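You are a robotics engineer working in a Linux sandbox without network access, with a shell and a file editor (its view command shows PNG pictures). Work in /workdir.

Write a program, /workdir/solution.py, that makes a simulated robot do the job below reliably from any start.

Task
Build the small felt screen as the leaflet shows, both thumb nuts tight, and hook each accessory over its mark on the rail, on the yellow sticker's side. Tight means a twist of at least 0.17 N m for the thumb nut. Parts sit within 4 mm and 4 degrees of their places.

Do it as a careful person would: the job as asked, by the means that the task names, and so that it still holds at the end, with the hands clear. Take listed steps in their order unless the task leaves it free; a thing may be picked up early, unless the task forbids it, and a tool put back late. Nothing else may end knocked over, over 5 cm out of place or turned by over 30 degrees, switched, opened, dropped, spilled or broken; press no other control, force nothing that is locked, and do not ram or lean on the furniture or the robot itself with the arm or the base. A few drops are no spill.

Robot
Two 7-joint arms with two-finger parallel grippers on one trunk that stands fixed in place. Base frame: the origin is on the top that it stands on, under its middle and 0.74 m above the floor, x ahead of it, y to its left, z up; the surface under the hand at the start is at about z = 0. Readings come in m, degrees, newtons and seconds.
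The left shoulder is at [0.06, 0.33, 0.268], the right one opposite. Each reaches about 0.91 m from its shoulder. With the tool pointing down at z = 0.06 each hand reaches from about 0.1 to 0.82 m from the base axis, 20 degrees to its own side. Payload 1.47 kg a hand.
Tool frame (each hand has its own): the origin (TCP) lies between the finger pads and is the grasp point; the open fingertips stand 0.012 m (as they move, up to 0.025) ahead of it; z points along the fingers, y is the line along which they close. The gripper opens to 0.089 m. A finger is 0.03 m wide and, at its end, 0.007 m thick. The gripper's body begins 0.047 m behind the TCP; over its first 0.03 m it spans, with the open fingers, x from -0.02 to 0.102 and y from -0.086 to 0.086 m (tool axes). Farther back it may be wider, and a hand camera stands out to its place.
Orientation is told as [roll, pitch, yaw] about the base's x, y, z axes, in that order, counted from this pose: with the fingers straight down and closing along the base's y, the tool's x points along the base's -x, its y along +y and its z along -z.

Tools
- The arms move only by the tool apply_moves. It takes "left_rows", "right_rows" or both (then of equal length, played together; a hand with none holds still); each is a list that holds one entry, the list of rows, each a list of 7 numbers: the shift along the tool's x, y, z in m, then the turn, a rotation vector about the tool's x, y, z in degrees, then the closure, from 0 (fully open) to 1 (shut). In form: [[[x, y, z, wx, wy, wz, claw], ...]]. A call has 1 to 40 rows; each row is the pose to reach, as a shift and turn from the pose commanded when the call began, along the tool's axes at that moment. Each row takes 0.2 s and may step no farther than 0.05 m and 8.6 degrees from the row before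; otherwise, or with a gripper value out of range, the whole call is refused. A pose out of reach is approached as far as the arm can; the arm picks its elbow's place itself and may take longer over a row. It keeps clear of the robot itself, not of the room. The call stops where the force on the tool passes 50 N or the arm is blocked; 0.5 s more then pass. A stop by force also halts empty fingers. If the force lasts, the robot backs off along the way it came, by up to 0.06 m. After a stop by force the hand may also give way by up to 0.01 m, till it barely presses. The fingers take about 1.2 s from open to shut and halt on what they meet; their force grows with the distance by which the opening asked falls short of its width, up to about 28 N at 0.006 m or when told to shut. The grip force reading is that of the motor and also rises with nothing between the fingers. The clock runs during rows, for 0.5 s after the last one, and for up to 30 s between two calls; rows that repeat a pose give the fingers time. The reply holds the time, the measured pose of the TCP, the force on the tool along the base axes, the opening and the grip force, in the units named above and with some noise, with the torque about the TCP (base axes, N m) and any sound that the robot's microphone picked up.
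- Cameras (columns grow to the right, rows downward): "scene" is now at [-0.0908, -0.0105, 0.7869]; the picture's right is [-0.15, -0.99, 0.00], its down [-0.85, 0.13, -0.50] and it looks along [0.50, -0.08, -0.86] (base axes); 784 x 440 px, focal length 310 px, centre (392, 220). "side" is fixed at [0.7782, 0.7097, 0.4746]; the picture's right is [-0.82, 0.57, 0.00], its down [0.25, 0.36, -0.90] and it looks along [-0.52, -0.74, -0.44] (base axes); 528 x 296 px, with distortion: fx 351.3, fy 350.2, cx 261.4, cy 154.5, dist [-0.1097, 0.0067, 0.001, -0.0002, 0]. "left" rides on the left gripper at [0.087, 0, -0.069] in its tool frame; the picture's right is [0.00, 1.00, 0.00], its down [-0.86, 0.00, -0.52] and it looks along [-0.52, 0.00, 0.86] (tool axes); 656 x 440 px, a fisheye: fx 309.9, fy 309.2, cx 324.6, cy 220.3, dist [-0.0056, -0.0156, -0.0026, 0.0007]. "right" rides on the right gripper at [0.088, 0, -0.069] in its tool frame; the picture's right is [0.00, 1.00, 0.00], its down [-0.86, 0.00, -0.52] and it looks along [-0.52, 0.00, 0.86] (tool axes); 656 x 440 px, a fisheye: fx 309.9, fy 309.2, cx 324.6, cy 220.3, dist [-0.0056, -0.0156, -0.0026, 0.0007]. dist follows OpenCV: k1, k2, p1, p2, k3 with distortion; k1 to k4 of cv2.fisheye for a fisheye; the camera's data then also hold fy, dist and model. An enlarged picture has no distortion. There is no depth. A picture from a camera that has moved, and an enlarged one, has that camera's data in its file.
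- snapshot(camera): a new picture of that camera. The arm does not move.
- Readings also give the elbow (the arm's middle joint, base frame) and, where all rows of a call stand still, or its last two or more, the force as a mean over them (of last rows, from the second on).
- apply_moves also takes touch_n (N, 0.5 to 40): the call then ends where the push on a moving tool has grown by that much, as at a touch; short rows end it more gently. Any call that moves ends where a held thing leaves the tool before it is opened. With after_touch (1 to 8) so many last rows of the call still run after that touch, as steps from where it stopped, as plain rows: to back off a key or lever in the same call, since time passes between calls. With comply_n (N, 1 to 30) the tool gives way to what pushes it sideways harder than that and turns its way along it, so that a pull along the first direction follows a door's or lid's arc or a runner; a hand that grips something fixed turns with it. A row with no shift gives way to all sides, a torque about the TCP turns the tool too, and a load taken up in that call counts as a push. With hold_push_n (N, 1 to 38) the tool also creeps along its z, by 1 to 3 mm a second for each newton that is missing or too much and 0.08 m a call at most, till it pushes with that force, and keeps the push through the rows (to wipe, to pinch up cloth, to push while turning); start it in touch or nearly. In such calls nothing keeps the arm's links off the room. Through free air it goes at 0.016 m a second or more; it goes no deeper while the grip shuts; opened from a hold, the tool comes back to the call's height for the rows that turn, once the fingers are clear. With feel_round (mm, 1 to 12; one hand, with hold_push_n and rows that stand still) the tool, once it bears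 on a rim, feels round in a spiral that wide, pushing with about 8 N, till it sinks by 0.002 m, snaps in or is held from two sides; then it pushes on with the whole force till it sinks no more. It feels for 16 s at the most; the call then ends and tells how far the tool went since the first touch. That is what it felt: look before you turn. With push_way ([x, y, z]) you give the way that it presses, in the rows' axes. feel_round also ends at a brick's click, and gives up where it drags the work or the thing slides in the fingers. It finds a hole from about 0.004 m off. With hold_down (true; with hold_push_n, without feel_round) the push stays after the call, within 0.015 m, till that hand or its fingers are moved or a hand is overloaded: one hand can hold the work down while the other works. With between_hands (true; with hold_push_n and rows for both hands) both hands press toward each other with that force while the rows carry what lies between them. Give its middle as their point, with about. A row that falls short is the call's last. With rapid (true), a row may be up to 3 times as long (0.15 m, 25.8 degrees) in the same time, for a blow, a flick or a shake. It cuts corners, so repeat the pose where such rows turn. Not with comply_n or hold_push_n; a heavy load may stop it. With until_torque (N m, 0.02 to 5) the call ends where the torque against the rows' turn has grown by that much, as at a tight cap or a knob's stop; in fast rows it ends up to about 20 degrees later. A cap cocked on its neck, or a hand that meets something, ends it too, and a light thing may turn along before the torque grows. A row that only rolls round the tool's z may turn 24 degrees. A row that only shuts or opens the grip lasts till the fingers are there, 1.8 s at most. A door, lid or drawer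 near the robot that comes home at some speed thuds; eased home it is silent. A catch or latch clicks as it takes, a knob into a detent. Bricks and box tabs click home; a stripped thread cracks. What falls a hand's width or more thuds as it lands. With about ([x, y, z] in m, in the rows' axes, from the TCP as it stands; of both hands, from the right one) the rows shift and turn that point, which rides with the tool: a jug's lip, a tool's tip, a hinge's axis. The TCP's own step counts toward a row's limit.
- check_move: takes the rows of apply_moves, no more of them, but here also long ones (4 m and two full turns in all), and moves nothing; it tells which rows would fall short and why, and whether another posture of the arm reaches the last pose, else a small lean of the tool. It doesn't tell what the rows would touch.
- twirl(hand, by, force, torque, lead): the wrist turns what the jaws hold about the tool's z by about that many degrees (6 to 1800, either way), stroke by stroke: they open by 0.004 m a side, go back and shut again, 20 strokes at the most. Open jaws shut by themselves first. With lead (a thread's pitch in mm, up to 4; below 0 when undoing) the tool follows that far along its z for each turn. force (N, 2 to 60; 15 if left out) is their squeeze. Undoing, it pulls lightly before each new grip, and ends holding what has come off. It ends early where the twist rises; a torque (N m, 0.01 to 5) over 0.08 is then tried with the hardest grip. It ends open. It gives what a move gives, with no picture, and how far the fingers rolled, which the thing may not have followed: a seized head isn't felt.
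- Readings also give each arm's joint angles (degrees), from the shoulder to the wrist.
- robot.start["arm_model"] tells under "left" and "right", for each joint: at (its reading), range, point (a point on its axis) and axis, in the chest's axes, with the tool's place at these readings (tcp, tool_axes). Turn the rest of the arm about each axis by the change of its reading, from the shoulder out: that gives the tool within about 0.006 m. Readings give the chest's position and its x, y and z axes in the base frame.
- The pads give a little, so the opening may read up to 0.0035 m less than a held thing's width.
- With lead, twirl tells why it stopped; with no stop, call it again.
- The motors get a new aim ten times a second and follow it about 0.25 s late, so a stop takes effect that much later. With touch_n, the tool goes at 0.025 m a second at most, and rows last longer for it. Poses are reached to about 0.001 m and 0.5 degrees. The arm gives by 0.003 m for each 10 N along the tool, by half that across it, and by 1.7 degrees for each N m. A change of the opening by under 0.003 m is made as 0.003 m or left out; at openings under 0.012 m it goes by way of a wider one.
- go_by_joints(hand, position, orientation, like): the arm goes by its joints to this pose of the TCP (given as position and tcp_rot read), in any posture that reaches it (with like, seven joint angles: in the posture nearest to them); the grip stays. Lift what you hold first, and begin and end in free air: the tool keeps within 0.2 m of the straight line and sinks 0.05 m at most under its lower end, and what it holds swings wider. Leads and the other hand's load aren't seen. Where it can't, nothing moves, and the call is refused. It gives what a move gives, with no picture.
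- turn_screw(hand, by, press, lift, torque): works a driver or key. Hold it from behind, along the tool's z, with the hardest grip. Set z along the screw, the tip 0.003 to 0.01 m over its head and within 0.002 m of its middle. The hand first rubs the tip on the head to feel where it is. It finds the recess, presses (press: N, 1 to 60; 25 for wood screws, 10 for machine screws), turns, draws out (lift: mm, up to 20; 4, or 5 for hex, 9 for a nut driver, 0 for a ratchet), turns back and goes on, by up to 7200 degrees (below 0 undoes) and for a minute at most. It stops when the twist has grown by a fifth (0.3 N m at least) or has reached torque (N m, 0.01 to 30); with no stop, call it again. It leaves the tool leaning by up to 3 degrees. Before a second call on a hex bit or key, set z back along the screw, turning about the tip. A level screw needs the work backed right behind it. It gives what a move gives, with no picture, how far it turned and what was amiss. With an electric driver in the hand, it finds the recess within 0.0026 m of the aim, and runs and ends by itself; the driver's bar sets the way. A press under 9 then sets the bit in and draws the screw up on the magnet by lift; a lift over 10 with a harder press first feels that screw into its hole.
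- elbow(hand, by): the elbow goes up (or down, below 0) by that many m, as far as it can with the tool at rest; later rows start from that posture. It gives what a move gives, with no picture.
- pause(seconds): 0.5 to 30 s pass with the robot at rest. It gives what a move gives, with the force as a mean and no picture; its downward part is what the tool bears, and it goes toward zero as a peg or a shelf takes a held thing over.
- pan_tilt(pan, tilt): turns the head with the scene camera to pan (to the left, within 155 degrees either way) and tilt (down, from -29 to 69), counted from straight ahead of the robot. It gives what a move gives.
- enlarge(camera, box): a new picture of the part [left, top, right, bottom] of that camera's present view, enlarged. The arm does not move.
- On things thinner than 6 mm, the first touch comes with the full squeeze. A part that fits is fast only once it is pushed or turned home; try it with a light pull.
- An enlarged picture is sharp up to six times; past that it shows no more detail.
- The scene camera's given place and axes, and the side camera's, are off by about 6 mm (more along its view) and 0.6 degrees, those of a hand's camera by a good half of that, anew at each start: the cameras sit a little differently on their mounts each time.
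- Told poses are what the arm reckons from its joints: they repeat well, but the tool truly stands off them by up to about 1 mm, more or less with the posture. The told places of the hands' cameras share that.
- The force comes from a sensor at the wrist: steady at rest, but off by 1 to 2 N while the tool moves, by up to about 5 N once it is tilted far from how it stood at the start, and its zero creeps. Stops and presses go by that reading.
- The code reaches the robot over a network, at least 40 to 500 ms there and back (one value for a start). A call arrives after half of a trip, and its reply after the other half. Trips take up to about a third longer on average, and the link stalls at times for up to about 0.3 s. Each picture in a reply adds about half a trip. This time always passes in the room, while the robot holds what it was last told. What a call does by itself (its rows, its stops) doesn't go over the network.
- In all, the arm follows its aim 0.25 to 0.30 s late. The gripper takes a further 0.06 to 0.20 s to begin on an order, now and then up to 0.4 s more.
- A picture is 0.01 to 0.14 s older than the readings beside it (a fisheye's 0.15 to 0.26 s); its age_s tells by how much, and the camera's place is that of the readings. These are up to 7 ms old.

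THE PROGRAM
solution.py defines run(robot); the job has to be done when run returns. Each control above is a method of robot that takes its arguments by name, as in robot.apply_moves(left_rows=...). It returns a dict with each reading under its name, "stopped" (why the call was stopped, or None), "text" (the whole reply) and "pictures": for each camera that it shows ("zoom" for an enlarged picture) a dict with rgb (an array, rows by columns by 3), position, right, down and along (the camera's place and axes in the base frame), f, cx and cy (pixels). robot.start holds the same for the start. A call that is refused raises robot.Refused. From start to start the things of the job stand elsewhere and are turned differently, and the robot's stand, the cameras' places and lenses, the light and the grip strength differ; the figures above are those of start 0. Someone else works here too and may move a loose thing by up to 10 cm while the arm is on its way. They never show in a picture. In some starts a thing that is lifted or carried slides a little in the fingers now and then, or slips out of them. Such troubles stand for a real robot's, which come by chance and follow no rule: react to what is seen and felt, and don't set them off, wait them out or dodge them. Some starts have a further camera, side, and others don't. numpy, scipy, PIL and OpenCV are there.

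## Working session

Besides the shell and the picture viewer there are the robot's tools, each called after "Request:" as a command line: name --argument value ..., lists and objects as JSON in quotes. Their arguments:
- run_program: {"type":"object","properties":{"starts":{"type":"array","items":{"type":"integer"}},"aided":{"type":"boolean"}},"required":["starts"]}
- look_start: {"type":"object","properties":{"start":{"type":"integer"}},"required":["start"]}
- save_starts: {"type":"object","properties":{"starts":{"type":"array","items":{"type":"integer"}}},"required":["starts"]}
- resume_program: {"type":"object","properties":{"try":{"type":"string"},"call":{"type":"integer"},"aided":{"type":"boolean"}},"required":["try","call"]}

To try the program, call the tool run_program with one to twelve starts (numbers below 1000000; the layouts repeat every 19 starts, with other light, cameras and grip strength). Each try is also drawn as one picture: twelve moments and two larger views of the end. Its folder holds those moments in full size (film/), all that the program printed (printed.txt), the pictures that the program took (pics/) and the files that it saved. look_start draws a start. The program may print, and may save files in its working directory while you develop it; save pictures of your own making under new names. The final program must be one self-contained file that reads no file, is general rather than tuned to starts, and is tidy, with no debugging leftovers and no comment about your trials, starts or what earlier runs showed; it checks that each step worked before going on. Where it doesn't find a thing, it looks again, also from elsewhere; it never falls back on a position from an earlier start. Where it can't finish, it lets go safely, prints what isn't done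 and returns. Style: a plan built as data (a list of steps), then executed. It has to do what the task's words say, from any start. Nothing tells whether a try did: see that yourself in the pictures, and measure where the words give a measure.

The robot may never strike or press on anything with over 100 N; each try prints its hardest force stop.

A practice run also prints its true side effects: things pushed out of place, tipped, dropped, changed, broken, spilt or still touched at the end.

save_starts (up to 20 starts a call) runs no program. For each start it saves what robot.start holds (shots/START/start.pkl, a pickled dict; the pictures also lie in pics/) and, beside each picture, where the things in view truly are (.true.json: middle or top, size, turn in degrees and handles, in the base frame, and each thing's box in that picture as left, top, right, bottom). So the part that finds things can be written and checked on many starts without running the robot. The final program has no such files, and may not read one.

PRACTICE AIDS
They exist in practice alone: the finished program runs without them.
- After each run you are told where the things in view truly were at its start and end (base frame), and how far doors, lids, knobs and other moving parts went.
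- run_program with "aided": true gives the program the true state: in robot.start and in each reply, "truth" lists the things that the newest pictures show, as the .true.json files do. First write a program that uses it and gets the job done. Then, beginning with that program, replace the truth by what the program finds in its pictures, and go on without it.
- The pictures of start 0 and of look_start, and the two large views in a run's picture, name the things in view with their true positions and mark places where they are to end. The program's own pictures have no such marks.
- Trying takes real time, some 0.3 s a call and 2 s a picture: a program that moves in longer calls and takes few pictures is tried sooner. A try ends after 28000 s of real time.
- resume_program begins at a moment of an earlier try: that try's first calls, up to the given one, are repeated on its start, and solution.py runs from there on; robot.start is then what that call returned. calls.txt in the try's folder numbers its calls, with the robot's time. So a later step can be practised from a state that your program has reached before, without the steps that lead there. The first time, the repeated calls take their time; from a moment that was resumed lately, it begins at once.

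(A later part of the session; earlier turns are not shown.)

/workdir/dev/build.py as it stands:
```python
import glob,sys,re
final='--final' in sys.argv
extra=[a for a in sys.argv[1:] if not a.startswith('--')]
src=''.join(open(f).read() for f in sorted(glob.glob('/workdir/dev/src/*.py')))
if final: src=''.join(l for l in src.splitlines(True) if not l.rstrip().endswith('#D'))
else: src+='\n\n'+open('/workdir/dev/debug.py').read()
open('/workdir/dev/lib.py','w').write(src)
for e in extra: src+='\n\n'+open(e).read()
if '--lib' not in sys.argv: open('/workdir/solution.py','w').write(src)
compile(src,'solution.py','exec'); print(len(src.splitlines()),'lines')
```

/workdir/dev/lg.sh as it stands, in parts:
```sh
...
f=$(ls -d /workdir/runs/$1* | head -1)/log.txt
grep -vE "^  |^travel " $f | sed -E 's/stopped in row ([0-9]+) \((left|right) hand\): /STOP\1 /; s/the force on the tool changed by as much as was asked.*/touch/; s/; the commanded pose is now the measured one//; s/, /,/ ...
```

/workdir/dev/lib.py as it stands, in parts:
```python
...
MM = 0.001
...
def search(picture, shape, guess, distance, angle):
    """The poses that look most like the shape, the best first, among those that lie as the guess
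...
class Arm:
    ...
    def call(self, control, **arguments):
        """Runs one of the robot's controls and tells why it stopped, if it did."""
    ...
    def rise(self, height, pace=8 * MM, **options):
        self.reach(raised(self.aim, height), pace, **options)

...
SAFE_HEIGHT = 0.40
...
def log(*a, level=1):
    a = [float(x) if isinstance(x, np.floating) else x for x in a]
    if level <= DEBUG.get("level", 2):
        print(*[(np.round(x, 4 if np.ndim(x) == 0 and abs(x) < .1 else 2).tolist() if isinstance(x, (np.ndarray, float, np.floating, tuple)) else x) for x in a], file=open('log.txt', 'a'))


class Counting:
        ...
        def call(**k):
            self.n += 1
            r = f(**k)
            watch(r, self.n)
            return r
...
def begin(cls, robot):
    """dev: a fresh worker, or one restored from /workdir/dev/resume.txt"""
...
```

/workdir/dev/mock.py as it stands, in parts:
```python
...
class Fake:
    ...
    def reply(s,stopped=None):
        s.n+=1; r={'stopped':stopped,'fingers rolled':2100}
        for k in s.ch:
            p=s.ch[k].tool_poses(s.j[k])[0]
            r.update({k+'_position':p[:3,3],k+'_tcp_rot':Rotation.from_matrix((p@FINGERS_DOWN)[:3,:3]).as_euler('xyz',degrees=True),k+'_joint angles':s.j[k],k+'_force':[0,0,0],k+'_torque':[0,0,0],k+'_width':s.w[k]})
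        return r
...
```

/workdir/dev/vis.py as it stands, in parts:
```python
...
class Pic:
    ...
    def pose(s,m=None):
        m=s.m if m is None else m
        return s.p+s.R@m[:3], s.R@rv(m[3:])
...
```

```bash
cd /workdir; sed -n 1087,1222p runs/041_start50/log.txt | grep -v -E "fits|TRUE" | cut -c1-170 | sed -E 's/stopped in row ([0-9]+) \((left|right) hand\): /STOP\1 /; s/the force on the tool changed by as much as was asked.*/touch/' | head -100
```

```text
TAKE headset hook left 1.45 (0.0 0.0 74.0 | 180.00 0.00 -0.00)
  apply_moves left  (196.9 113.7 290.5 | 179.90 0.00 -96.80) [0.8, -0.38, -0.44] 0.0393 
travel left (471.2 361.8 181.2 | 180.00 0.00 -12.62) gap 0.054
  go_by_joints left  (363.9 178.4 249.4 | 179.60 0.20 -54.50) [0.9, -0.3, -0.2] 0.0393 
  go_by_joints left  (471.5 362.2 180.7 | 180.00 0.20 -12.50) [0.6, -0.2, -0.1] 0.0393 
  apply_moves left  (471.2 361.4 182.1 | -179.80 0.10 -12.60) [0.7, -0.3, 0.0] 0.0393 
match 0.77 (503.7 364.4 0.3 | -0.03 0.03 -12.35) moved (-0.2 0.4 -0.2 | -0.06 0.08 0.26)
travel left (503.7 364.5 123.3 | 179.97 0.03 -12.35) gap 0.0265
  go_by_joints left  (503.8 363.7 123.2 | -179.90 0.20 -12.60) [0.4, -0.5, 0.2] 0.0393 
  apply_moves left  (503.8 365.0 123.2 | 179.70 0.00 -12.10) [0.7, -0.4, -0.4] 0.0393 
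last look 0.75 (0.2 0.3 -0.1 | -0.04 0.01 0.11) true-est 0.1 -0.1 0.2 tilt 0/0.1
  apply_moves left {'touch_n': 6} (504.0 365.2 74.3 | 179.70 0.10 -12.10) [0.8, -0.2, -0.1] 0.0393 
  apply_moves left  (504.0 365.2 74.4 | 179.70 0.10 -12.10) [0.71, -0.12, 0.03] 0.0269 
  apply_moves left  (504.2 364.7 104.7 | 179.70 0.10 -12.10) [0.9, -0.3, -0.5] 0.0269 
travel left (178.9 -109.1 273.3 | 179.77 0.05 -97.08) gap 0.02
  go_by_joints left  (503.2 364.9 189.3 | 179.70 0.10 -12.10) [0.6, -0.4, -0.8] 0.0269 
  go_by_joints left  (479.2 160.6 225.6 | 179.80 -0.10 -40.40) [1.1, -0.2, -0.7] 0.0269 
  go_by_joints left  (362.0 -11.0 262.7 | 179.60 0.20 -68.60) [1.0, -0.3, -0.4] 0.0269 
  go_by_joints left  (178.8 -109.1 300.5 | 179.70 0.00 -97.10) [0.8, -0.4, -0.4] 0.0269 
  go_by_joints left  (178.9 -109.7 273.9 | 179.70 0.00 -97.10) [0.9, -0.5, -0.6] 0.0269 
  apply_moves left  (179.3 -108.4 272.7 | 179.70 0.00 -97.00) [0.5, -0.4, -0.2] 0.0269 
  apply_moves left {'touch_n': 5} (173.6 -108.3 273.6 | 179.70 0.00 -97.00) [0.9, -0.4, -0.5] 0.0269 
  apply_moves left {'touch_n': 5} (173.7 -108.3 273.6 | 179.70 0.00 -97.00) [1.0, -0.4, -0.3] 0.0269 
SETBACK headset hook at +96 mm along the foot the left hand fell short (out of reach)
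  apply_moves left  (173.8 -107.8 304.1 | 179.70 0.00 -97.00) [1.0, -0.5, -0.5] 0.0269 
travel left (178.9 -109.1 273.3 | 179.77 0.05 -97.08) gap 0.02
  go_by_joints left  (179.3 -109.1 272.9 | 179.70 0.00 -97.00) [1.2, -0.5, -0.2] 0.0269 
  apply_moves left  (178.2 -109.1 274.0 | 179.70 0.00 -97.00) [0.7, -0.8, -0.5] 0.0269 
  apply_moves left {'touch_n': 5} (174.1 -108.6 274.8 | 179.70 0.00 -97.10) [1.1, -0.6, -0.5] 0.0269 
SETBACK headset hook at +96 mm along the foot the left hand fell short (out of reach)
  apply_moves left  (174.2 -108.7 304.4 | 179.70 0.00 -97.00) [1.1, -0.2, -0.5] 0.0269 
travel left (319.8 -65.5 114.2 | 179.77 0.05 0.14) gap 0.03
  go_by_joints left  (320.6 -65.4 300.0 | 179.80 0.10 0.30) [0.9, -0.5, -0.4] 0.0269 
  go_by_joints left  (319.8 -65.5 113.8 | 179.90 0.10 0.20) [0.5, -0.4, -0.2] 0.0269 
  apply_moves left  (319.8 -65.6 114.8 | 179.90 0.10 0.20) [0.6, -0.4, -0.2] 0.0269 
NOTE slide headset hook 25.4 (-0.6 0.6 -3.7 | -0.10 0.30 0.30) true-est 1.3 -0.7 -0.4 tilt 0/0.3
hold 0.71 (-0.6 0.6 -3.7 | -0.10 0.30 0.30) sag 3.79 true-est 1.3 -0.7 -0.4 tilt 0/0.3
  apply_moves left {'touch_n': 4} (320.3 -66.7 90.0 | 179.90 -0.40 -0.30) [1.0, -0.5, -0.2] 0.0269 
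  apply_moves left {'touch_n': 3} (320.1 -66.5 78.3 | 179.80 -0.40 -0.30) [1.3, -0.4, 0.3] 0.0269 STOP15 the force on the tool changed by as much 
set down headset hook (0.3 -0.3 0.4 | -0.07 -0.15 -0.14) [1.3, -0.4, 0.3]
  apply_moves left  (320.1 -66.5 78.3 | 179.80 -0.40 -0.30) [1.0, -0.45, 0.0] 0.0388 
  apply_moves left  (320.2 -66.7 118.4 | 179.80 -0.40 -0.30) [0.8, -0.3, 0.0] 0.0388 
travel left (196.6 705.9 400.0 | 180.00 -22.00 70.00) gap 0.0219
  go_by_joints left  (319.7 -67.3 140.5 | 179.70 -0.40 -0.30) [0.9, -0.6, 0.0] 0.0388 
  go_by_joints left  (486.5 130.1 211.7 | 176.00 -4.30 17.30) [0.6, -0.2, -0.2] 0.0388 
  go_by_joints left  (513.5 382.9 280.1 | 174.50 -9.80 35.40) [1.0, 0.0, 0.1] 0.0388 
  go_by_joints left  (400.4 597.7 342.8 | 175.90 -16.10 52.90) [1.2, -0.4, -0.2] 0.0388 
  go_by_joints left  (196.9 705.3 400.0 | 180.00 -21.90 70.00) [1.6, -0.2, -0.2] 0.0388 
  apply_moves left  (196.3 706.4 399.7 | -179.90 -21.90 69.90) [1.5, -0.6, -0.3] 0.0388 
travel right (315.4 -90.0 270.9 | 180.00 0.00 180.00) gap 0.0684
  go_by_joints right  (353.0 -590.0 364.7 | 170.70 -13.30 -6.50) [-0.2, 0.8, 0.2] 0.0367 
  go_by_joints right  (430.4 -417.5 331.8 | 169.70 -3.60 55.50) [-0.4, 0.6, 0.4] 0.0367 
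  go_by_joints right  (414.5 -235.0 299.8 | 174.70 1.20 117.60) [-0.3, 0.5, 0.0] 0.0367 
  go_by_joints right  (314.5 -89.1 271.2 | -179.80 0.10 -179.90) [-0.5, 0.5, 0.1] 0.0367 
  apply_moves right  (316.5 -90.6 270.6 | -179.90 0.00 179.80) [-0.6, 0.4, 0.0] 0.0367 
match 0.62 (320.7 -66.0 -0.2 | 0.02 -0.01 -0.13) moved (0.7 -0.2 -0.2 | 0.02 -0.01 -0.13)
match 0.16 (316.1 -109.5 -9.7 | -66.80 -0.01 -24.28) moved (-3.9 1.8 4.1 | -1.98 22.20 -10.08)
match 0.13 (281.3 -67.7 13.1 | 49.02 89.99 51.85) moved (-0.1 -1.9 -2.2 | -2.83 -0.00 0.00)
match 0.14 (352.2 -63.8 13.1 | -102.89 -90.00 106.64) moved (0.1 2.0 4.3 | 3.75 -0.00 0.00)
match 0.27 (319.0 -126.8 62.2 | 90.02 -0.00 179.49) moved (-1.0 0.3 73.3 | -179.98 0.51 180.00)
match 0.0958 (319.5 -80.1 61.1 | 134.83 -0.00 -0.95) moved (-0.5 -0.7 -0.8 | -0.00 -0.67 0.67)
match 0.26 (320.4 -114.4 72.9 | -179.99 -0.00 -1.07) moved (0.4 0.2 0.1 | 0.01 0.00 1.07)
recognise headset hook [0.62, 0.16, 0.13, 0.14, 0.27, 0.1, 0.26]
INSPECT1 headset hook 0.62 (320.7 -66.0 -0.2 | 0.02 -0.01 -0.13) true-est 0.3 -0.8 0.7 tilt 0/0.0
travel right (321.0 8.9 255.3 | 180.00 0.00 179.87) gap 0.1
  go_by_joints right  (321.4 8.2 255.2 | -179.90 0.00 179.80) [-0.6, 0.5, -0.1] 0.0367 
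  apply_moves right  (320.3 9.2 255.2 | -179.90 0.00 179.80) [-0.4, 0.4, -0.2] 0.0367 
travel right (320.5 -189.4 255.3 | 180.00 0.00 179.87) gap 0.1
  go_by_joints right  (334.5 -95.5 263.8 | -179.90 0.00 179.90) [-0.3, 0.7, -0.1] 0.0367 
  go_by_joints right  (321.0 -189.2 254.8 | 179.90 0.00 179.80) [-0.4, 0.5, 0.0] 0.0367 
  apply_moves right  (320.0 -189.8 255.9 | -179.90 0.00 179.80) [-0.2, 0.6, -0.1] 0.0367 
match 0.81 (320.8 -66.4 -0.3 | -0.00 0.03 -0.86) moved (0.1 -0.4 -0.1 | -0.02 0.03 -0.72)
match 0.22 (317.2 -103.5 -9.6 | -66.81 -0.01 -16.81) moved (-3.5 4.2 9.9 | -0.93 15.41 -6.79)
match 0.0604 (283.2 -66.1 13.3 | -67.93 89.99 -67.40) moved (-0.3 -0.0 -1.0 | -0.54 -0.00 -0.01)
match 0.0732 (358.0 -66.7 13.0 | -146.07 -89.99 145.29) moved (-0.0 -0.7 -0.8 | -0.78 -0.00 0.00)
match 0.24 (326.2 -69.3 61.9 | 89.97 -0.02 -15.92) moved (5.5 0.0 15.5 | -0.04 -15.92 0.02)
match 0.2 (326.6 -66.8 61.3 | 134.83 0.01 -12.42) moved (6.0 -10.1 -10.5 | -0.67 -8.78 8.82)
match 0.33 (320.4 -115.0 73.0 | -179.95 -0.00 -0.61) moved (-0.3 0.5 -0.0 | 0.05 0.00 0.61)
recognise headset hook [0.81, 0.22, 0.06, 0.07, 0.24, 0.2, 0.33, 0.69, 0.26, 0.1]
INSPECT2 headset hook 0.81 (320.8 -66.4 -0.3 | -0.00 0.03 -0.86) true-est 0.6 -0.3 0.8 tilt 0/0.0
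TAKE headset hook right 1.94 (0.0 0.0 74.0 | 180.00 0.00 -0.00)
  apply_moves right  (320.0 -189.7 255.9 | -179.90 0.00 179.80) [-0.32, 0.64, -0.12] 0.0399 
travel right (293.1 -76.0 190.1 | 180.00 0.00 -0.86) gap 0.0791
  go_by_joints right  (314.0 -132.0 224.4 | -179.90 0.20 89.50) [-0.4, 0.5, 0.0] 0.0399 
  go_by_joints right  (292.7 -76.4 189.6 | -179.80 0.00 -1.00) [-0.4, 0.5, -0.3] 0.0399 
  apply_moves right  (293.8 -75.3 191.1 | 179.70 0.00 -1.00) [-0.2, 0.4, -0.1] 0.0399 
match 0.73 (320.8 -67.0 -0.2 | -0.07 -0.03 1.48) moved (0.0 -0.6 0.1 | -0.07 -0.06 2.34)
travel right (320.7 -66.9 122.8 | 179.93 -0.03 1.48) gap 0.0267
  go_by_joints right  (320.4 -67.3 122.5 | 179.70 0.00 1.40) [-0.4, 0.2, 0.1] 0.0399 
  apply_moves right  (321.5 -66.5 122.5 | -179.70 -0.20 1.40) [-0.3, 0.6, -0.1] 0.0399 
last look 0.71 (-0.2 0.6 -0.1 | -0.04 -0.00 -0.62) true-est 0.1 -0.5 0.8 tilt 0/0.1
  apply_moves right {'touch_n': 6} (320.7 -66.3 74.1 | -179.80 -0.10 0.90) [-0.3, 0.4, 0.1] 0.0399 
  apply_moves right  (320.7 -66.3 74.1 | -179.80 -0.20 0.90) [-0.32, 0.51, 0.17] 0.0269 
  apply_moves right  (321.0 -65.5 104.2 | -179.70 -0.20 0.90) [-0.2, 0.6, -0.4] 0.0269 
travel right (178.2 -109.4 273.6 | -179.69 -0.16 -97.17) gap 0.02
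  go_by_joints right  (320.5 -65.5 189.9 | -179.70 -0.20 0.90) [-0.3, 0.5, -0.3] 0.0269 
  go_by_joints right  (254.0 -64.8 291.8 | 180.00 -0.30 -47.80) [0.0, 0.7, -0.1] 0.0269 
  go_by_joints right  (178.3 -109.8 380.5 | -179.90 -0.30 -97.10) [0.0, 0.7, -0.8] 0.0269 
  go_by_joints right  (178.4 -109.3 273.7 | -179.70 -0.10 -97.10) [-0.3, 0.6, -0.2] 0.0269 
  apply_moves right  (178.4 -109.3 273.4 | -179.80 -0.10 -97.10) [-0.3, 0.7, -0.2] 0.0269 
```

```bash
cd /workdir; awk '/TAKE first post/{f=1} /CHECKPOINT step1 /{if(f)exit} f' runs/041_start74/log.txt | grep -v -E "go_by_joints" | cut -c1-170 | sed -E 's/stopped in row ([0-9]+) \((left|right) hand\): /STOP\1 /; s/the force on the tool.*/touch/' | head -130
```

```text
TAKE first post right 0.22 (0.0 0.0 149.2 | 180.00 0.00 -0.00)
  apply_moves right  (293.2 185.4 278.2 | -179.90 0.10 1.70) [0.37, -0.44, 0.11] 0.0324 
travel right (295.6 -321.4 280.6 | 180.00 0.00 -83.37) gap 0.0682
  apply_moves right  (296.5 -321.1 280.1 | 180.00 -0.10 -83.40) [0.2, -0.4, -0.2] 0.0324 
match 0.74 (302.6 -352.7 11.8 | 0.04 -0.08 -83.94) moved (0.1 0.0 -0.7 | -0.00 0.02 -0.57)
travel right (302.4 -352.4 238.8 | -179.96 -0.08 -83.94) gap 0.0285
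  apply_moves right  (301.7 -352.3 238.9 | -179.80 -0.10 -83.90) [0.1, -0.2, 0.3] 0.0324 
last look 0.9 (-0.6 0.3 -0.2 | 0.01 -0.04 0.06) true-est 0.3 0.3 0.9 tilt 0/0.2
  apply_moves right {'touch_n': 6} (302.1 -351.8 161.3 | -179.80 -0.10 -83.90) [0.3, -0.4, 0.2] 0.0324 
  apply_moves right  (302.1 -351.8 161.2 | -179.80 -0.10 -83.90) [0.37, -0.36, 0.27] 0.0199 
  apply_moves right  (302.1 -351.4 201.0 | -179.80 -0.10 -83.90) [0.5, -0.4, -1.3] 0.0199 
travel right (333.7 -111.0 209.8 | -179.88 0.07 -88.32) gap 0.0224
  apply_moves right  (333.6 -110.3 209.5 | 180.00 0.00 -88.40) [0.4, -0.6, -1.3] 0.0199 
  apply_moves right {'touch_n': 5} (333.7 -110.4 209.7 | 180.00 0.00 -88.40) [0.4, -0.4, -1.31] 0.0199 
 TRUE grooved post [334, -111, 150, -89, 0] call 264
hold 0.9 (0.1 -0.1 0.1 | 0.01 0.09 -0.28) sag 1.27 true-est 0.4 0.1 1.4 tilt 0/0.1
  fits 0.62:-0.6,0.4 0.42:-0.6,3.6 0.41:-0.7,-3.7 0.37:2.5,0.3 0.54:-3.4,0.5
screen 0.62 (-0.6 0.4 0.0 | 0.03 -0.06 -0.11) z 0.19
  apply_moves right {'touch_n': 5} (334.2 -108.6 192.4 | 180.00 0.00 -88.40) [0.4, -0.5, -1.3] 0.0199 
  apply_moves right {'touch_n': 5} (334.1 -110.1 193.2 | 180.00 0.00 -88.40) [0.2, -0.5, -1.1] 0.0199 
 TRUE grooved post [334, -110, 133, -89, 0] call 268
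hold 0.94 (0.0 -0.0 0.1 | -0.01 0.04 -0.11) sag 0.84 true-est -0.4 -0.3 0.8 tilt 0/0.1
  fits 0.68:-0.1,0.1 0.52:-0.0,3.6 0.49:-0.0,-3.8 0.57:2.1,0.1 0.56:-3.0,0.2
screen 0.68 (-0.0 0.1 -0.5 | -0.03 -0.05 0.11) z -0.35
  apply_moves right {'touch_n': 4} (334.3 -108.2 183.8 | 180.00 0.00 -87.90) [0.3, -0.2, -1.3] 0.0199 
  apply_moves right {'touch_n': 4} (334.4 -109.3 183.6 | 180.00 0.00 -87.90) [0.2, -0.4, -1.4] 0.0199 
  apply_moves right {'touch_n': 4} (334.1 -111.8 183.5 | -179.50 -0.50 -87.90) [0.4, -0.2, -1.2] 0.0199 
  apply_moves right {'touch_n': 4} (334.2 -111.4 181.3 | -179.50 -0.50 -87.90) [0.3, -0.4, 0.6] 0.0199 STOP7 touch
home (2.8 0.9 22.2 | 0.38 -0.33 0.03) [0.3, -0.4, 0.6] True
  apply_moves right {'hold_push_n': 8, 'feel_round': 2} (333.3 -111.9 180.4 | -178.90 0.00 -87.80) [0.4, 0.02, 6.53] 0.0199 
felt [-0.0014, -0.0006, -0.0007]
  apply_moves right {'touch_n': 7} (334.2 -111.3 180.2 | -179.40 -0.30 -87.80) [-0.1, -0.5, 0.7] 0.0199 STOP5 touch
home (2.1 1.2 21.1 | 0.48 -0.13 0.13) [-0.1, -0.5, 0.7] True
  apply_moves right {'hold_push_n': 8, 'feel_round': 3} (333.1 -108.8 179.2 | -178.80 -0.30 -86.50) [-0.26, -0.03, 6.5] 0.0199 
felt [-0.0014, 0.0022, -0.001]
  apply_moves right {'touch_n': 7} (333.3 -108.1 179.0 | -179.00 -0.30 -87.70) [0.7, 0.4, 0.3] 0.0199 STOP6 touch
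home (-1.1 1.4 19.9 | 0.88 -0.13 0.23) [0.7, 0.4, 0.3] True
  apply_moves right {'hold_push_n': 8, 'feel_round': 4} (328.5 -109.3 178.5 | -178.40 -0.60 -87.80) [0.49, -0.03, 6.6] 0.0199 
felt [-0.0032, -0.0005, -0.0005]
  apply_moves right {'touch_n': 7} (328.6 -109.3 178.8 | -178.60 0.00 -87.70) [2.3, -0.2, 1.3] 0.0199 STOP6 touch
home (-0.8 -2.3 19.7 | 1.28 0.17 0.23) [2.3, -0.2, 1.3] True
SETBACK post at +150 mm along the foot the first post does not go in
  apply_moves right  (327.2 -109.1 207.9 | -179.20 -0.20 -87.60) [0.5, -0.8, -1.3] 0.0199 
travel right (334.2 -109.6 209.1 | -179.88 -0.17 -87.93) gap 0.027
  apply_moves right  (335.0 -109.5 208.9 | -179.80 -0.10 -88.00) [0.2, -0.4, -1.2] 0.0199 
  apply_moves right {'touch_n': 5} (335.0 -109.5 208.8 | -179.80 -0.10 -88.00) [0.19, -0.3, -1.26] 0.0199 
  apply_moves right {'touch_n': 5} (333.9 -109.7 208.8 | -179.80 -0.20 -88.00) [0.2, -0.4, -1.3] 0.0199 
 TRUE grooved post [334, -115, 151, -88, 8] call 285
hold 0.55 (2.1 0.8 -0.0 | 0.39 -0.01 -0.38) sag 1.8 OFF true-est 2.7 -0.5 3.2 tilt 8/0.5
  fits 0.58:-0.0,0.5 0.42:-0.0,3.5 0.38:-0.1,-4.3 0.36:3.0,0.5 0.54:-2.8,0.4
screen 0.58 (-0.0 0.5 0.3 | 0.01 0.06 -0.02) z -0.1
  apply_moves right {'touch_n': 5} (335.2 -107.4 191.7 | 179.70 -0.20 -87.50) [0.2, -0.4, -1.3] 0.0199 
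 TRUE grooved post [335, -112, 134, -87, 8] call 288
hold 0.63 (1.4 0.1 0.0 | 0.00 -0.05 -0.06) sag 1.1 OFF true-est 0.7 -0.4 3.3 tilt 8/0.2
  fits 0.65:0.1,-0.0 0.42:0.2,2.8 0.41:0.1,-2.5 0.52:2.1,-0.1 0.52:-2.7,-0.0
screen 0.65 (0.1 -0.0 -0.3 | -0.00 -0.04 0.01) z -0.36
  apply_moves right {'touch_n': 4} (335.1 -106.0 183.2 | 179.70 -0.10 -87.50) [0.6, -0.4, -1.1] 0.0199 
  apply_moves right {'touch_n': 4} (335.3 -105.8 178.0 | 179.70 -0.20 -87.50) [0.4, -0.6, 0.3] 0.0199 STOP10 touch
home (-0.1 0.5 18.9 | -0.04 -0.13 -0.01) [0.4, -0.6, 0.3] True
  apply_moves right {'hold_push_n': 8, 'feel_round': 2} (335.6 -107.0 177.6 | 179.90 0.60 -86.00) [-0.23, 0.38, 6.62] 0.0199 
felt [0.0001, -0.0012, -0.0001]
  apply_moves right {'touch_n': 7} (335.9 -105.9 177.5 | 179.90 0.30 -87.10) [0.0, -0.5, 0.4] 0.0199 STOP5 touch
home (-1.3 1.6 18.3 | 0.15 0.38 0.39) [0.0, -0.5, 0.4] True
  apply_moves right {'hold_push_n': 8, 'feel_round': 3} (337.1 -107.0 177.2 | 179.70 1.00 -87.90) [-1.0, 0.09, 6.6] 0.0199 
felt [0.001, -0.0011, -0.0004]
  apply_moves right {'touch_n': 7} (337.2 -107.8 177.2 | 179.60 1.10 -86.90) [-0.1, 0.0, 1.1] 0.0199 STOP5 touch
home (-1.5 2.1 18.0 | -0.16 1.17 0.59) [-0.1, 0.0, 1.1] True
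  apply_moves right {'hold_push_n': 8, 'feel_round': 4} (336.3 -109.1 176.5 | -179.80 0.10 -86.00) [-1.37, 0.3, 6.68] 0.0199 
felt [-0.0011, -0.0007, -0.0008]
  apply_moves right {'touch_n': 7} (335.7 -108.8 176.2 | -179.90 0.20 -86.00) [0.3, 0.0, 0.6] 0.0199 STOP7 touch
home (1.8 1.9 17.1 | 0.36 0.28 1.50) [0.3, 0.0, 0.6] True
SETBACK post at +150 mm along the foot the first post does not go in
  apply_moves right  (334.8 -109.3 206.2 | -179.90 0.20 -86.00) [0.4, -0.5, -1.4] 0.0199 
travel right (200.1 -93.7 189.5 | 179.75 -0.03 90.81) gap 0.0248
  apply_moves right  (199.6 -93.7 189.6 | 179.90 -0.10 90.80) [0.5, -0.6, -1.0] 0.0199 
 TRUE grooved post [200, -89, 134, 91, 8] call 304
hold 0.62 (-0.2 -0.7 0.1 | -0.34 -0.03 -0.29) sag 0.73 OFF true-est 1.2 -0.5 5.3 tilt 8/0.2
  apply_moves right {'touch_n': 4} (199.8 -93.9 161.7 | 179.90 -0.10 90.80) [0.4, -0.6, -1.3] 0.0199 
  apply_moves right {'touch_n': 3} (200.0 -93.5 145.8 | 179.90 -0.10 90.80) [0.6, -0.8, 0.5] 0.0199 STOP18 touch
set down first post (0.2 -0.2 -3.6 | -0.19 -0.10 -0.30) [0.6, -0.8, 0.5]
  apply_moves right  (200.0 -93.5 145.8 | 179.90 -0.10 90.80) [0.39, -0.59, 0.44] 0.0316 
  apply_moves right  (199.7 -93.6 216.0 | 179.90 -0.20 90.80) [0.3, -0.4, 0.1] 0.0316 
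travel right (196.8 -83.2 288.8 | 180.00 0.00 -90.00) gap 0.019
  apply_moves right  (196.7 -83.4 288.8 | 179.70 0.00 -90.30) [0.4, -0.5, 0.1] 0.0312 
 TRUE grooved post [201, -76, 89, 91, 0] call 313
match 0.64 (200.8 -76.9 -0.2 | 0.01 0.02 90.47) moved (13.1 -0.8 -0.2 | 0.01 0.02 0.47)
match 0.49 (279.3 10.0 10.0 | 90.01 -0.00 1.72) moved (79.3 -0.0 -11.5 | 0.01 1.72 0.00)
match 0.14 (110.0 -89.5 13.0 | -7.30 89.99 -8.48) moved (-0.0 0.5 -1.5 | 1.19 -0.01 -0.00)
recognise first post [0.64, 0.49, 0.14]
INSPECT1 first post 0.64 (200.8 -76.9 -0.2 | 0.01 0.02 90.47) true-est 0.9 -0.2 0.7 tilt 0/0.0
travel right (126.9 -136.2 274.4 | 180.00 0.00 -44.53) gap 0.0546
  apply_moves right  (127.2 -136.1 274.6 | 179.80 0.20 -44.90) [0.4, -0.6, 0.1] 0.0312 
travel right (288.3 -65.2 274.4 | 180.00 0.00 -89.53) gap 0.0543
  apply_moves right  (288.2 -65.9 274.3 | -179.90 0.10 -89.60) [0.2, -0.4, 0.2] 0.0312 
match 0.91 (200.8 -76.7 0.3 | 0.07 -0.04 90.58) moved (0.2 -0.0 0.6 | 0.06 -0.06 0.12)
match 0.3 (203.1 27.4 10.0 | 90.00 0.01 0.30) moved (2.3 -0.0 -15.8 | -0.00 0.30 -0.01)
match 0.26 (254.7 76.3 12.8 | -102.22 89.99 169.41) moved (0.2 153.2 142.5 | 88.38 0.01 0.00)
recognise first post [0.91, 0.3, 0.26, 0.83, 0.25, 0.11]
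INSPECT2 first post 0.91 (200.8 -76.7 0.3 | 0.07 -0.04 90.58) true-est 0.7 -0.1 0.2 tilt 0/0.1
TAKE first post left 0.0044 (0.0 0.0 149.2 | 180.00 0.00 180.00)
travel right (197.0 -706.1 400.0 | 180.00 -22.00 -70.00) gap 0.0653
  apply_moves right  (196.8 -706.1 400.0 | 180.00 -22.10 -69.90) [0.2, -0.6, -0.3] 0.0312 
  apply_moves left  (196.7 705.6 399.5 | -179.70 -21.90 69.50) [0.27, -0.19, 0.02] 0.0329 
travel left (199.0 -44.5 268.7 | 180.00 0.00 -89.42) gap 0.0666
  apply_moves left  (198.4 -44.5 268.6 | -179.90 0.10 -89.70) [0.2, -0.1, 0.4] 0.0329 
match 0.87 (200.6 -76.6 -0.5 | 0.11 -0.05 89.30) moved (0.1 0.2 -0.8 | 0.04 -0.01 -1.28)
travel left (200.9 -76.7 226.5 | 179.89 0.05 -90.70) gap 0.0287
  apply_moves left  (200.9 -77.6 226.7 | 179.60 0.40 -90.70) [0.1, 0.0, 0.1] 0.0329 
last look 0.92 (0.4 -0.8 0.0 | 0.04 0.05 0.06) true-est 0.2 0.6 1.0 tilt 0/0.1
  apply_moves left {'touch_n': 6} (201.6 -76.6 149.0 | 179.60 0.40 -90.70) [0.2, -0.2, 0.3] 0.0329 
  apply_moves left  (201.5 -76.5 149.2 | 179.70 0.10 -90.70) [0.2, -0.55, 1.05] 0.0199 
  apply_moves left  (201.6 -76.7 178.9 | 179.60 0.20 -90.70) [0.3, -0.4, -1.5] 0.0199 
travel left (335.3 -110.3 209.3 | 179.84 0.06 -88.36) gap 0.028
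  apply_moves left  (335.2 -110.9 209.4 | 179.90 0.00 -88.50) [-0.1, 0.0, -1.3] 0.0199 
  apply_moves left {'touch_n': 5} (335.2 -110.9 209.4 | 179.90 0.00 -88.50) [0.07, -0.15, -1.27] 0.0199 
  apply_moves left {'touch_n': 5} (335.3 -109.7 208.9 | 179.90 0.00 -88.50) [0.2, -0.2, -1.3] 0.0199 
 TRUE grooved post [334, -110, 149, 92, 0] call 346
hold 0.89 (-0.1 -0.8 0.3 | 0.03 0.25 -0.10) sag 0.83 true-est -0.7 1.9 1.0 tilt 0/0.3
  fits 0.68:-0.1,0.5 0.45:-0.1,3.8 0.47:-0.2,-3.4 0.43:3.0,0.5 0.56:-2.9,0.6
screen 0.68 (-0.1 0.5 0.6 | 0.03 0.02 -0.08) z 0.27
  apply_moves left {'touch_n': 5} (334.4 -111.0 192.1 | 179.90 0.50 -88.00) [0.0, -0.2, -1.0] 0.0199 
 TRUE grooved post [334, -110, 132, 92, 0] call 349
hold 0.93 (-0.1 0.1 0.1 | 0.07 -0.00 0.01) sag 0.68 true-est 0.1 1.0 0.7 tilt 0/0.2
  fits 0.76:0.2,-0.0 0.55:0.2,3.7 0.55:0.1,-4.0 0.54:2.3,-0.1 0.61:-2.9,0.1
screen 0.76 (0.2 -0.0 -0.0 | -0.01 -0.01 -0.00) z 0.22
  apply_moves left {'touch_n': 4} (334.7 -111.2 183.8 | 179.90 0.50 -88.00) [0.3, -0.3, -1.2] 0.0199 
  apply_moves left {'touch_n': 4} (335.3 -111.4 159.2 | 179.90 0.40 -88.00) [0.2, 0.0, 0.7] 0.0199 STOP29 touch
home (-0.2 -0.3 -0.3 | 0.07 -0.09 0.35) [0.2, 0.0, 0.7] True
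  apply_moves left  (334.9 -111.2 159.1 | 179.90 0.40 -88.00) [0.31, -0.22, 0.25] 0.0312 
  apply_moves left  (334.0 -111.2 229.5 | 179.90 0.40 -88.00) [0.2, -0.2, -0.1] 0.0312 
```

```bash
cd /workdir; python3 - <<'E'
import glob,re
n=0
for f in sorted(glob.glob('runs/0[34]*/log.txt')+glob.glob('runs/02[2-9]*/log.txt')):
    cur=None; homes=[]
    for l in open(f):
        if l.startswith('TAKE'):
            cur=l.split()[1:3]; homes=[]
        if cur and cur[1]=='post' and l.startswith('home'):
            homes.append(re.search(r'\((\S+ \S+ \S+) \|',l)[1])
        if (l.startswith('CHECKPOINT') or l.startswith('SETBACK')) and homes:
            n+=1
            if len(homes)>1: print(f[5:-8],homes,l[:20].strip())
            else: 
                globals().setdefault('ok',[]).append([float(x) for x in homes[0].split()])
            homes=[]
import numpy as np
ok=np.array(ok); print(n,len(ok),np.abs(ok).max(0),ok.std(0)); print(np.sort(np.abs(ok[:,0]))[-10:],np.sort(np.abs(ok[:,1]))[-10:])
E
grep -h "^peck" runs/04[01]*/log.txt | awk '{print $2,$3}' | sort | uniq -c
```

```text
022_start0 ['0.6 -0.7 19.4', '0.2 -0.1 -0.5'] CHECKPOINT step0 cal
024_start3 ['-0.4 -0.5 22.6', '-0.3 1.0 2.4'] CHECKPOINT step0 cal
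024_start5 ['-0.1 -0.0 19.3', '0.5 -0.7 0.1'] CHECKPOINT step1 cal
024_start6 ['-0.1 0.6 19.9', '0.6 -1.6 0.2'] CHECKPOINT step1 cal
026_start14 ['0.1 -0.3 19.5', '-0.1 0.9 0.2'] CHECKPOINT step0 cal
026_start18 ['0.1 0.3 19.2', '0.1 0.4 -2.2'] CHECKPOINT step1 cal
028_start15 ['-0.6 0.2 15.7', '2.2 -0.7 -4.2'] CHECKPOINT step1 cal
032_start4 ['-0.1 -0.4 2.7', '-0.8 -0.6 2.7', '-0.2 -0.6 2.1'] CHECKPOINT step1 cal
035_start33 ['0.6 -0.2 15.7', '0.2 -0.2 -5.7'] CHECKPOINT step1 cal
040_start47 ['-0.1 0.1 19.8', '-0.7 0.4 1.1'] CHECKPOINT step0 cal
040_start48 ['0.1 -0.6 20.2', '0.8 7.5 4.6', '0.7 9.6 1.0'] CHECKPOINT step1 cal
040_start50 ['-0.3 -0.7 22.6', '-0.1 0.2 3.3', '-0.7 1.5 3.2', '-0.0 1.2 1.7'] CHECKPOINT step0 cal
041_start50 ['0.3 -0.2 18.7', '0.9 -0.2 -0.3'] CHECKPOINT step1 cal
041_start58 ['-0.2 -0.1 20.3', '-0.1 -0.4 0.9'] CHECKPOINT step0 cal
041_start60 ['0.2 -0.1 18.4', '-1.0 0.1 -0.7'] CHECKPOINT step1 cal
041_start71 ['0.1 -0.4 19.3', '-0.2 0.4 -1.4'] CHECKPOINT step1 cal
041_start74 ['2.8 0.9 22.2', '2.1 1.2 21.1', '-1.1 1.4 19.9', '-0.8 -2.3 19.7'] SETBACK post at +150
041_start74 ['-0.1 0.5 18.9', '-1.3 1.6 18.3', '-1.5 2.1 18.0', '1.8 1.9 17.1'] SETBACK post at +150
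112 94 [0.8 1.2 2.4] [0.29136509 0.32463372 0.63038087]
[0.4 0.4 0.5 0.5 0.5 0.6 0.6 0.7 0.7 0.8] [0.5 0.6 0.6 0.6 0.6 0.7 0.8 0.8 0.8 1.2]
    132 [0, 0]
```

```bash
cd /workdir; sed -n 512,608p runs/041_start59/log.txt | grep -v -E "go_by_joints|fits" | cut -c1-170 | sed -E 's/stopped in row ([0-9]+) \((left|right) hand\): /STOP\1 /; s/the force on the tool.*/touch/' | head -48; grep -h "perch" runs/04[01]*/log.txt | sed -E 's/NOTE //' | awk '{print $4}' | sort -n | tr '\n' ' '
```

```text
TAKE blue panel right 0.0049 (0.0 0.0 63.0 | 180.00 0.00 180.00)
  apply_moves right  (490.1 -353.5 195.7 | -179.80 0.30 135.20) [-0.59, -0.12, -0.1] 0.022 
travel right (621.6 -426.5 174.4 | -180.00 0.00 -139.24) gap 0.0223
  apply_moves right  (621.6 -426.3 174.3 | 180.00 -0.10 -139.20) [-0.7, 0.0, 0.0] 0.022 
travel right (799.4 -273.2 179.6 | -180.00 18.00 -139.24) gap 0.0801
  apply_moves right  (799.5 -272.1 179.9 | 179.70 18.20 -139.40) [-0.5, 0.2, -0.3] 0.022 
match 0.7 (660.9 -317.3 9.0 | 0.04 0.12 40.73) moved (0.7 0.7 -1.6 | 0.02 0.07 -0.03)
travel right (661.0 -317.2 125.3 | 179.96 -0.12 -139.27) gap 0.0259
  apply_moves right  (660.9 -316.9 124.7 | 179.90 -0.50 -139.30) [-0.6, 0.1, -0.6] 0.022 
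last look 1.0 (0.0 -0.7 0.0 | 0.01 -0.00 -0.04) OFF true-est 0.3 -0.6 2.9 tilt 0/0.1
  apply_moves right {'touch_n': 6} (661.6 -317.5 71.4 | 179.90 -0.50 -139.30) [-0.8, -0.3, -0.3] 0.022 
  apply_moves right  (661.7 -317.5 71.6 | 179.90 -0.50 -139.30) [-0.47, -0.09, -0.03] 0.0068 
  apply_moves right  (661.3 -317.4 111.9 | 179.90 -0.40 -139.30) [-0.4, -0.1, -0.7] 0.0068 
travel right (411.3 -194.3 270.0 | 179.97 -0.46 134.78) gap 0.0213
  apply_moves right  (411.2 -194.3 270.6 | -179.80 -0.20 135.10) [-0.6, 0.1, -0.7] 0.0068 
travel right (390.6 -102.3 275.1 | 179.97 -0.46 134.78) gap 0.0212
  apply_moves right  (391.0 -102.3 274.8 | 179.90 -0.40 134.80) [-0.6, -0.3, -1.0] 0.0068 
 TRUE blue felt panel [391, -103, 247, -46, 0] call 380
hold 1.0 (0.0 0.2 -0.0 | -0.04 -0.01 -0.31) sag 0.0 true-est 0.9 -0.8 0.7 tilt 1/0.0
screen 0.69 (0.5 -2.0 1.1 | 0.02 -0.10 0.20) z 0.62
site 0.72 (-0.4 2.6 -0.1 | -0.50 0.03 -0.19)
  apply_moves right  (417.3 -190.4 264.7 | 179.90 -0.40 135.20) [-0.4, 0.0, -0.8] 0.0068 
  apply_moves right {'touch_n': 4} (417.0 -188.9 244.5 | 179.90 -0.40 135.20) [-0.5, -0.4, -0.9] 0.0068 
  apply_moves right {'touch_n': 5} (416.9 -187.6 226.4 | 179.80 -0.40 135.20) [-0.7, 0.0, 3.4] 0.0068 
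perch (-0.8 1.4 -1.7 | 0.10 0.01 0.09) [-0.7, 0.0, 3.4] False
SETBACK blue panel at +0 mm along the foot the blue panel does not bear on the posts
  apply_moves right  (416.4 -188.1 273.5 | 179.90 -0.40 135.20) [-0.6, 0.0, -0.7] 0.0068 
travel right (410.0 -196.2 271.1 | 179.91 -0.37 135.30) gap 0.0216
  apply_moves right  (409.5 -195.6 271.6 | 179.90 -0.50 135.20) [-0.5, 0.1, -0.5] 0.0068 
travel right (388.9 -104.2 276.1 | 179.91 -0.37 135.30) gap 0.0219
  apply_moves right  (389.6 -104.2 275.9 | 179.90 -0.40 135.20) [-0.6, -0.1, -0.9] 0.0068 
 TRUE blue felt panel [389, -105, 248, -45, 0] call 391
hold 1.0 (0.0 0.0 -0.0 | -0.00 -0.01 -0.00) sag 0.0 true-est 0.5 -1.3 1.6 tilt 0/0.0
screen 0.84 (-0.9 1.7 -0.7 | 0.01 0.05 -0.22) z -0.11
site 0.8 (0.3 2.1 -0.1 | -0.30 0.16 0.35)
  apply_moves right  (417.9 -188.6 265.8 | 179.90 -0.40 135.20) [-0.8, 0.1, -0.5] 0.0068 
  apply_moves right {'touch_n': 4} (417.6 -188.5 243.4 | 179.90 -0.40 135.20) [-0.3, 0.5, -0.5] 0.0068 
  apply_moves right {'touch_n': 5} (418.3 -188.3 226.4 | 179.90 -0.40 135.20) [-0.5, -0.4, 0.3] 0.0068 STOP22 touch
perch (0.8 0.6 -0.9 | 0.00 0.00 -0.23) [-0.5, -0.4, 0.3] True
  apply_moves right  (417.5 -188.3 235.8 | 179.90 -0.40 135.20) [-0.4, 0.1, -0.7] 0.0068 
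  apply_moves right {'touch_n': 3} (411.9 -193.5 232.8 | 179.90 1.10 135.50) [-0.43, 0.2, -0.46] 0.0068 
  apply_moves right {'touch_n': 3} (412.0 -193.5 232.8 | 179.90 1.10 135.50) [-0.41, 0.25, -0.41] 0.0068 
  apply_moves right {'touch_n': 3} (412.9 -192.9 233.2 | 179.90 1.10 135.50) [-0.64, -0.07, -0.57] 0.0068 
  apply_moves right  (412.7 -192.8 231.9 | 179.90 1.10 135.50) [-0.36, -0.13, -0.39] 0.0068 
  apply_moves right  (412.5 -192.6 231.0 | 179.90 1.10 135.50) [-0.59, -0.07, -0.51] 0.0068 
  apply_moves right  (413.0 -192.7 229.8 | 179.90 1.10 135.50) [-0.31, 0.06, -0.42] 0.0068 
  apply_moves right  (412.8 -192.7 228.7 | 179.90 1.10 135.50) [-0.27, 0.21, -0.53] 0.0068 
  apply_moves right  (412.7 -192.7 227.5 | 179.90 1.10 135.50) [-0.4, 0.17, -0.39] 0.0068 
-1.8 -1.7 -1.3 -0.9 -0.4 -0.3 -0.2 -0.2 -0.2 -0.2 -0.1 -0.1 -0.1 -0.1 -0.1 -0.0 -0.0 0.0 0.1 0.1 0.2 0.2 0.2 0.2 0.2 0.2 0.2 0.3 0.3 0.3 0.4 0.4 0.5 0.5 0.5 0.5 0.5 0.5 0.5 0.6 0.6 0.6 0.6 0.6 0.8 0.8 0.8 0.8 0.9 0.9 1.0 1.0 1.0 1.2 1.3 1.3 1.4 1.4 2.0 2.4 2.6 2.8 3.5 4.4 5.2 6.0 11.1 
```

```bash
cd /workdir; cat dev/ed.py; cat > dev/x7.py <<'E'
def run(robot):
    b, resumed = begin(Builder, robot)
    for arm in b.arms:
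        arm.rise(SAFE_HEIGHT - arm.pose[2, 3], 20 * MM)
    for arm in b.arms:
        print(arm.side, arm.joints.round(), arm.reply[arm.side + "_elbow"], arm.reply["t"])
        for k in range(2):
            try:
                stopped = arm.call("elbow", hand=arm.side, by=0.3)
            except Refusal as e:
                print(e); break
            print("  ", stopped, arm.joints.round(), arm.reply[arm.side + "_elbow"], arm.pose[:3, 3].round(3), arm.reply["t"], arm.reply["text"][:150].replace("\n", " | "))
E
cd dev && python3 build.py x7.py
```

```text
import glob
def F(k): return glob.glob('/workdir/dev/src/%s*'%k)[0] if '/' not in k else k
def sub(p,old,new):
    p=F(p); s=open(p).read(); assert s.count(old)==1,(p,old,s.count(old)); open(p,'w').write(s.replace(old,new))
def between(p,a,b,new):
    p=F(p); s=open(p).read(); i=s.index(a); j=s.index(b,i) if b else len(s); open(p,'w').write(s[:i]+new+s[j:])
2306 lines
```

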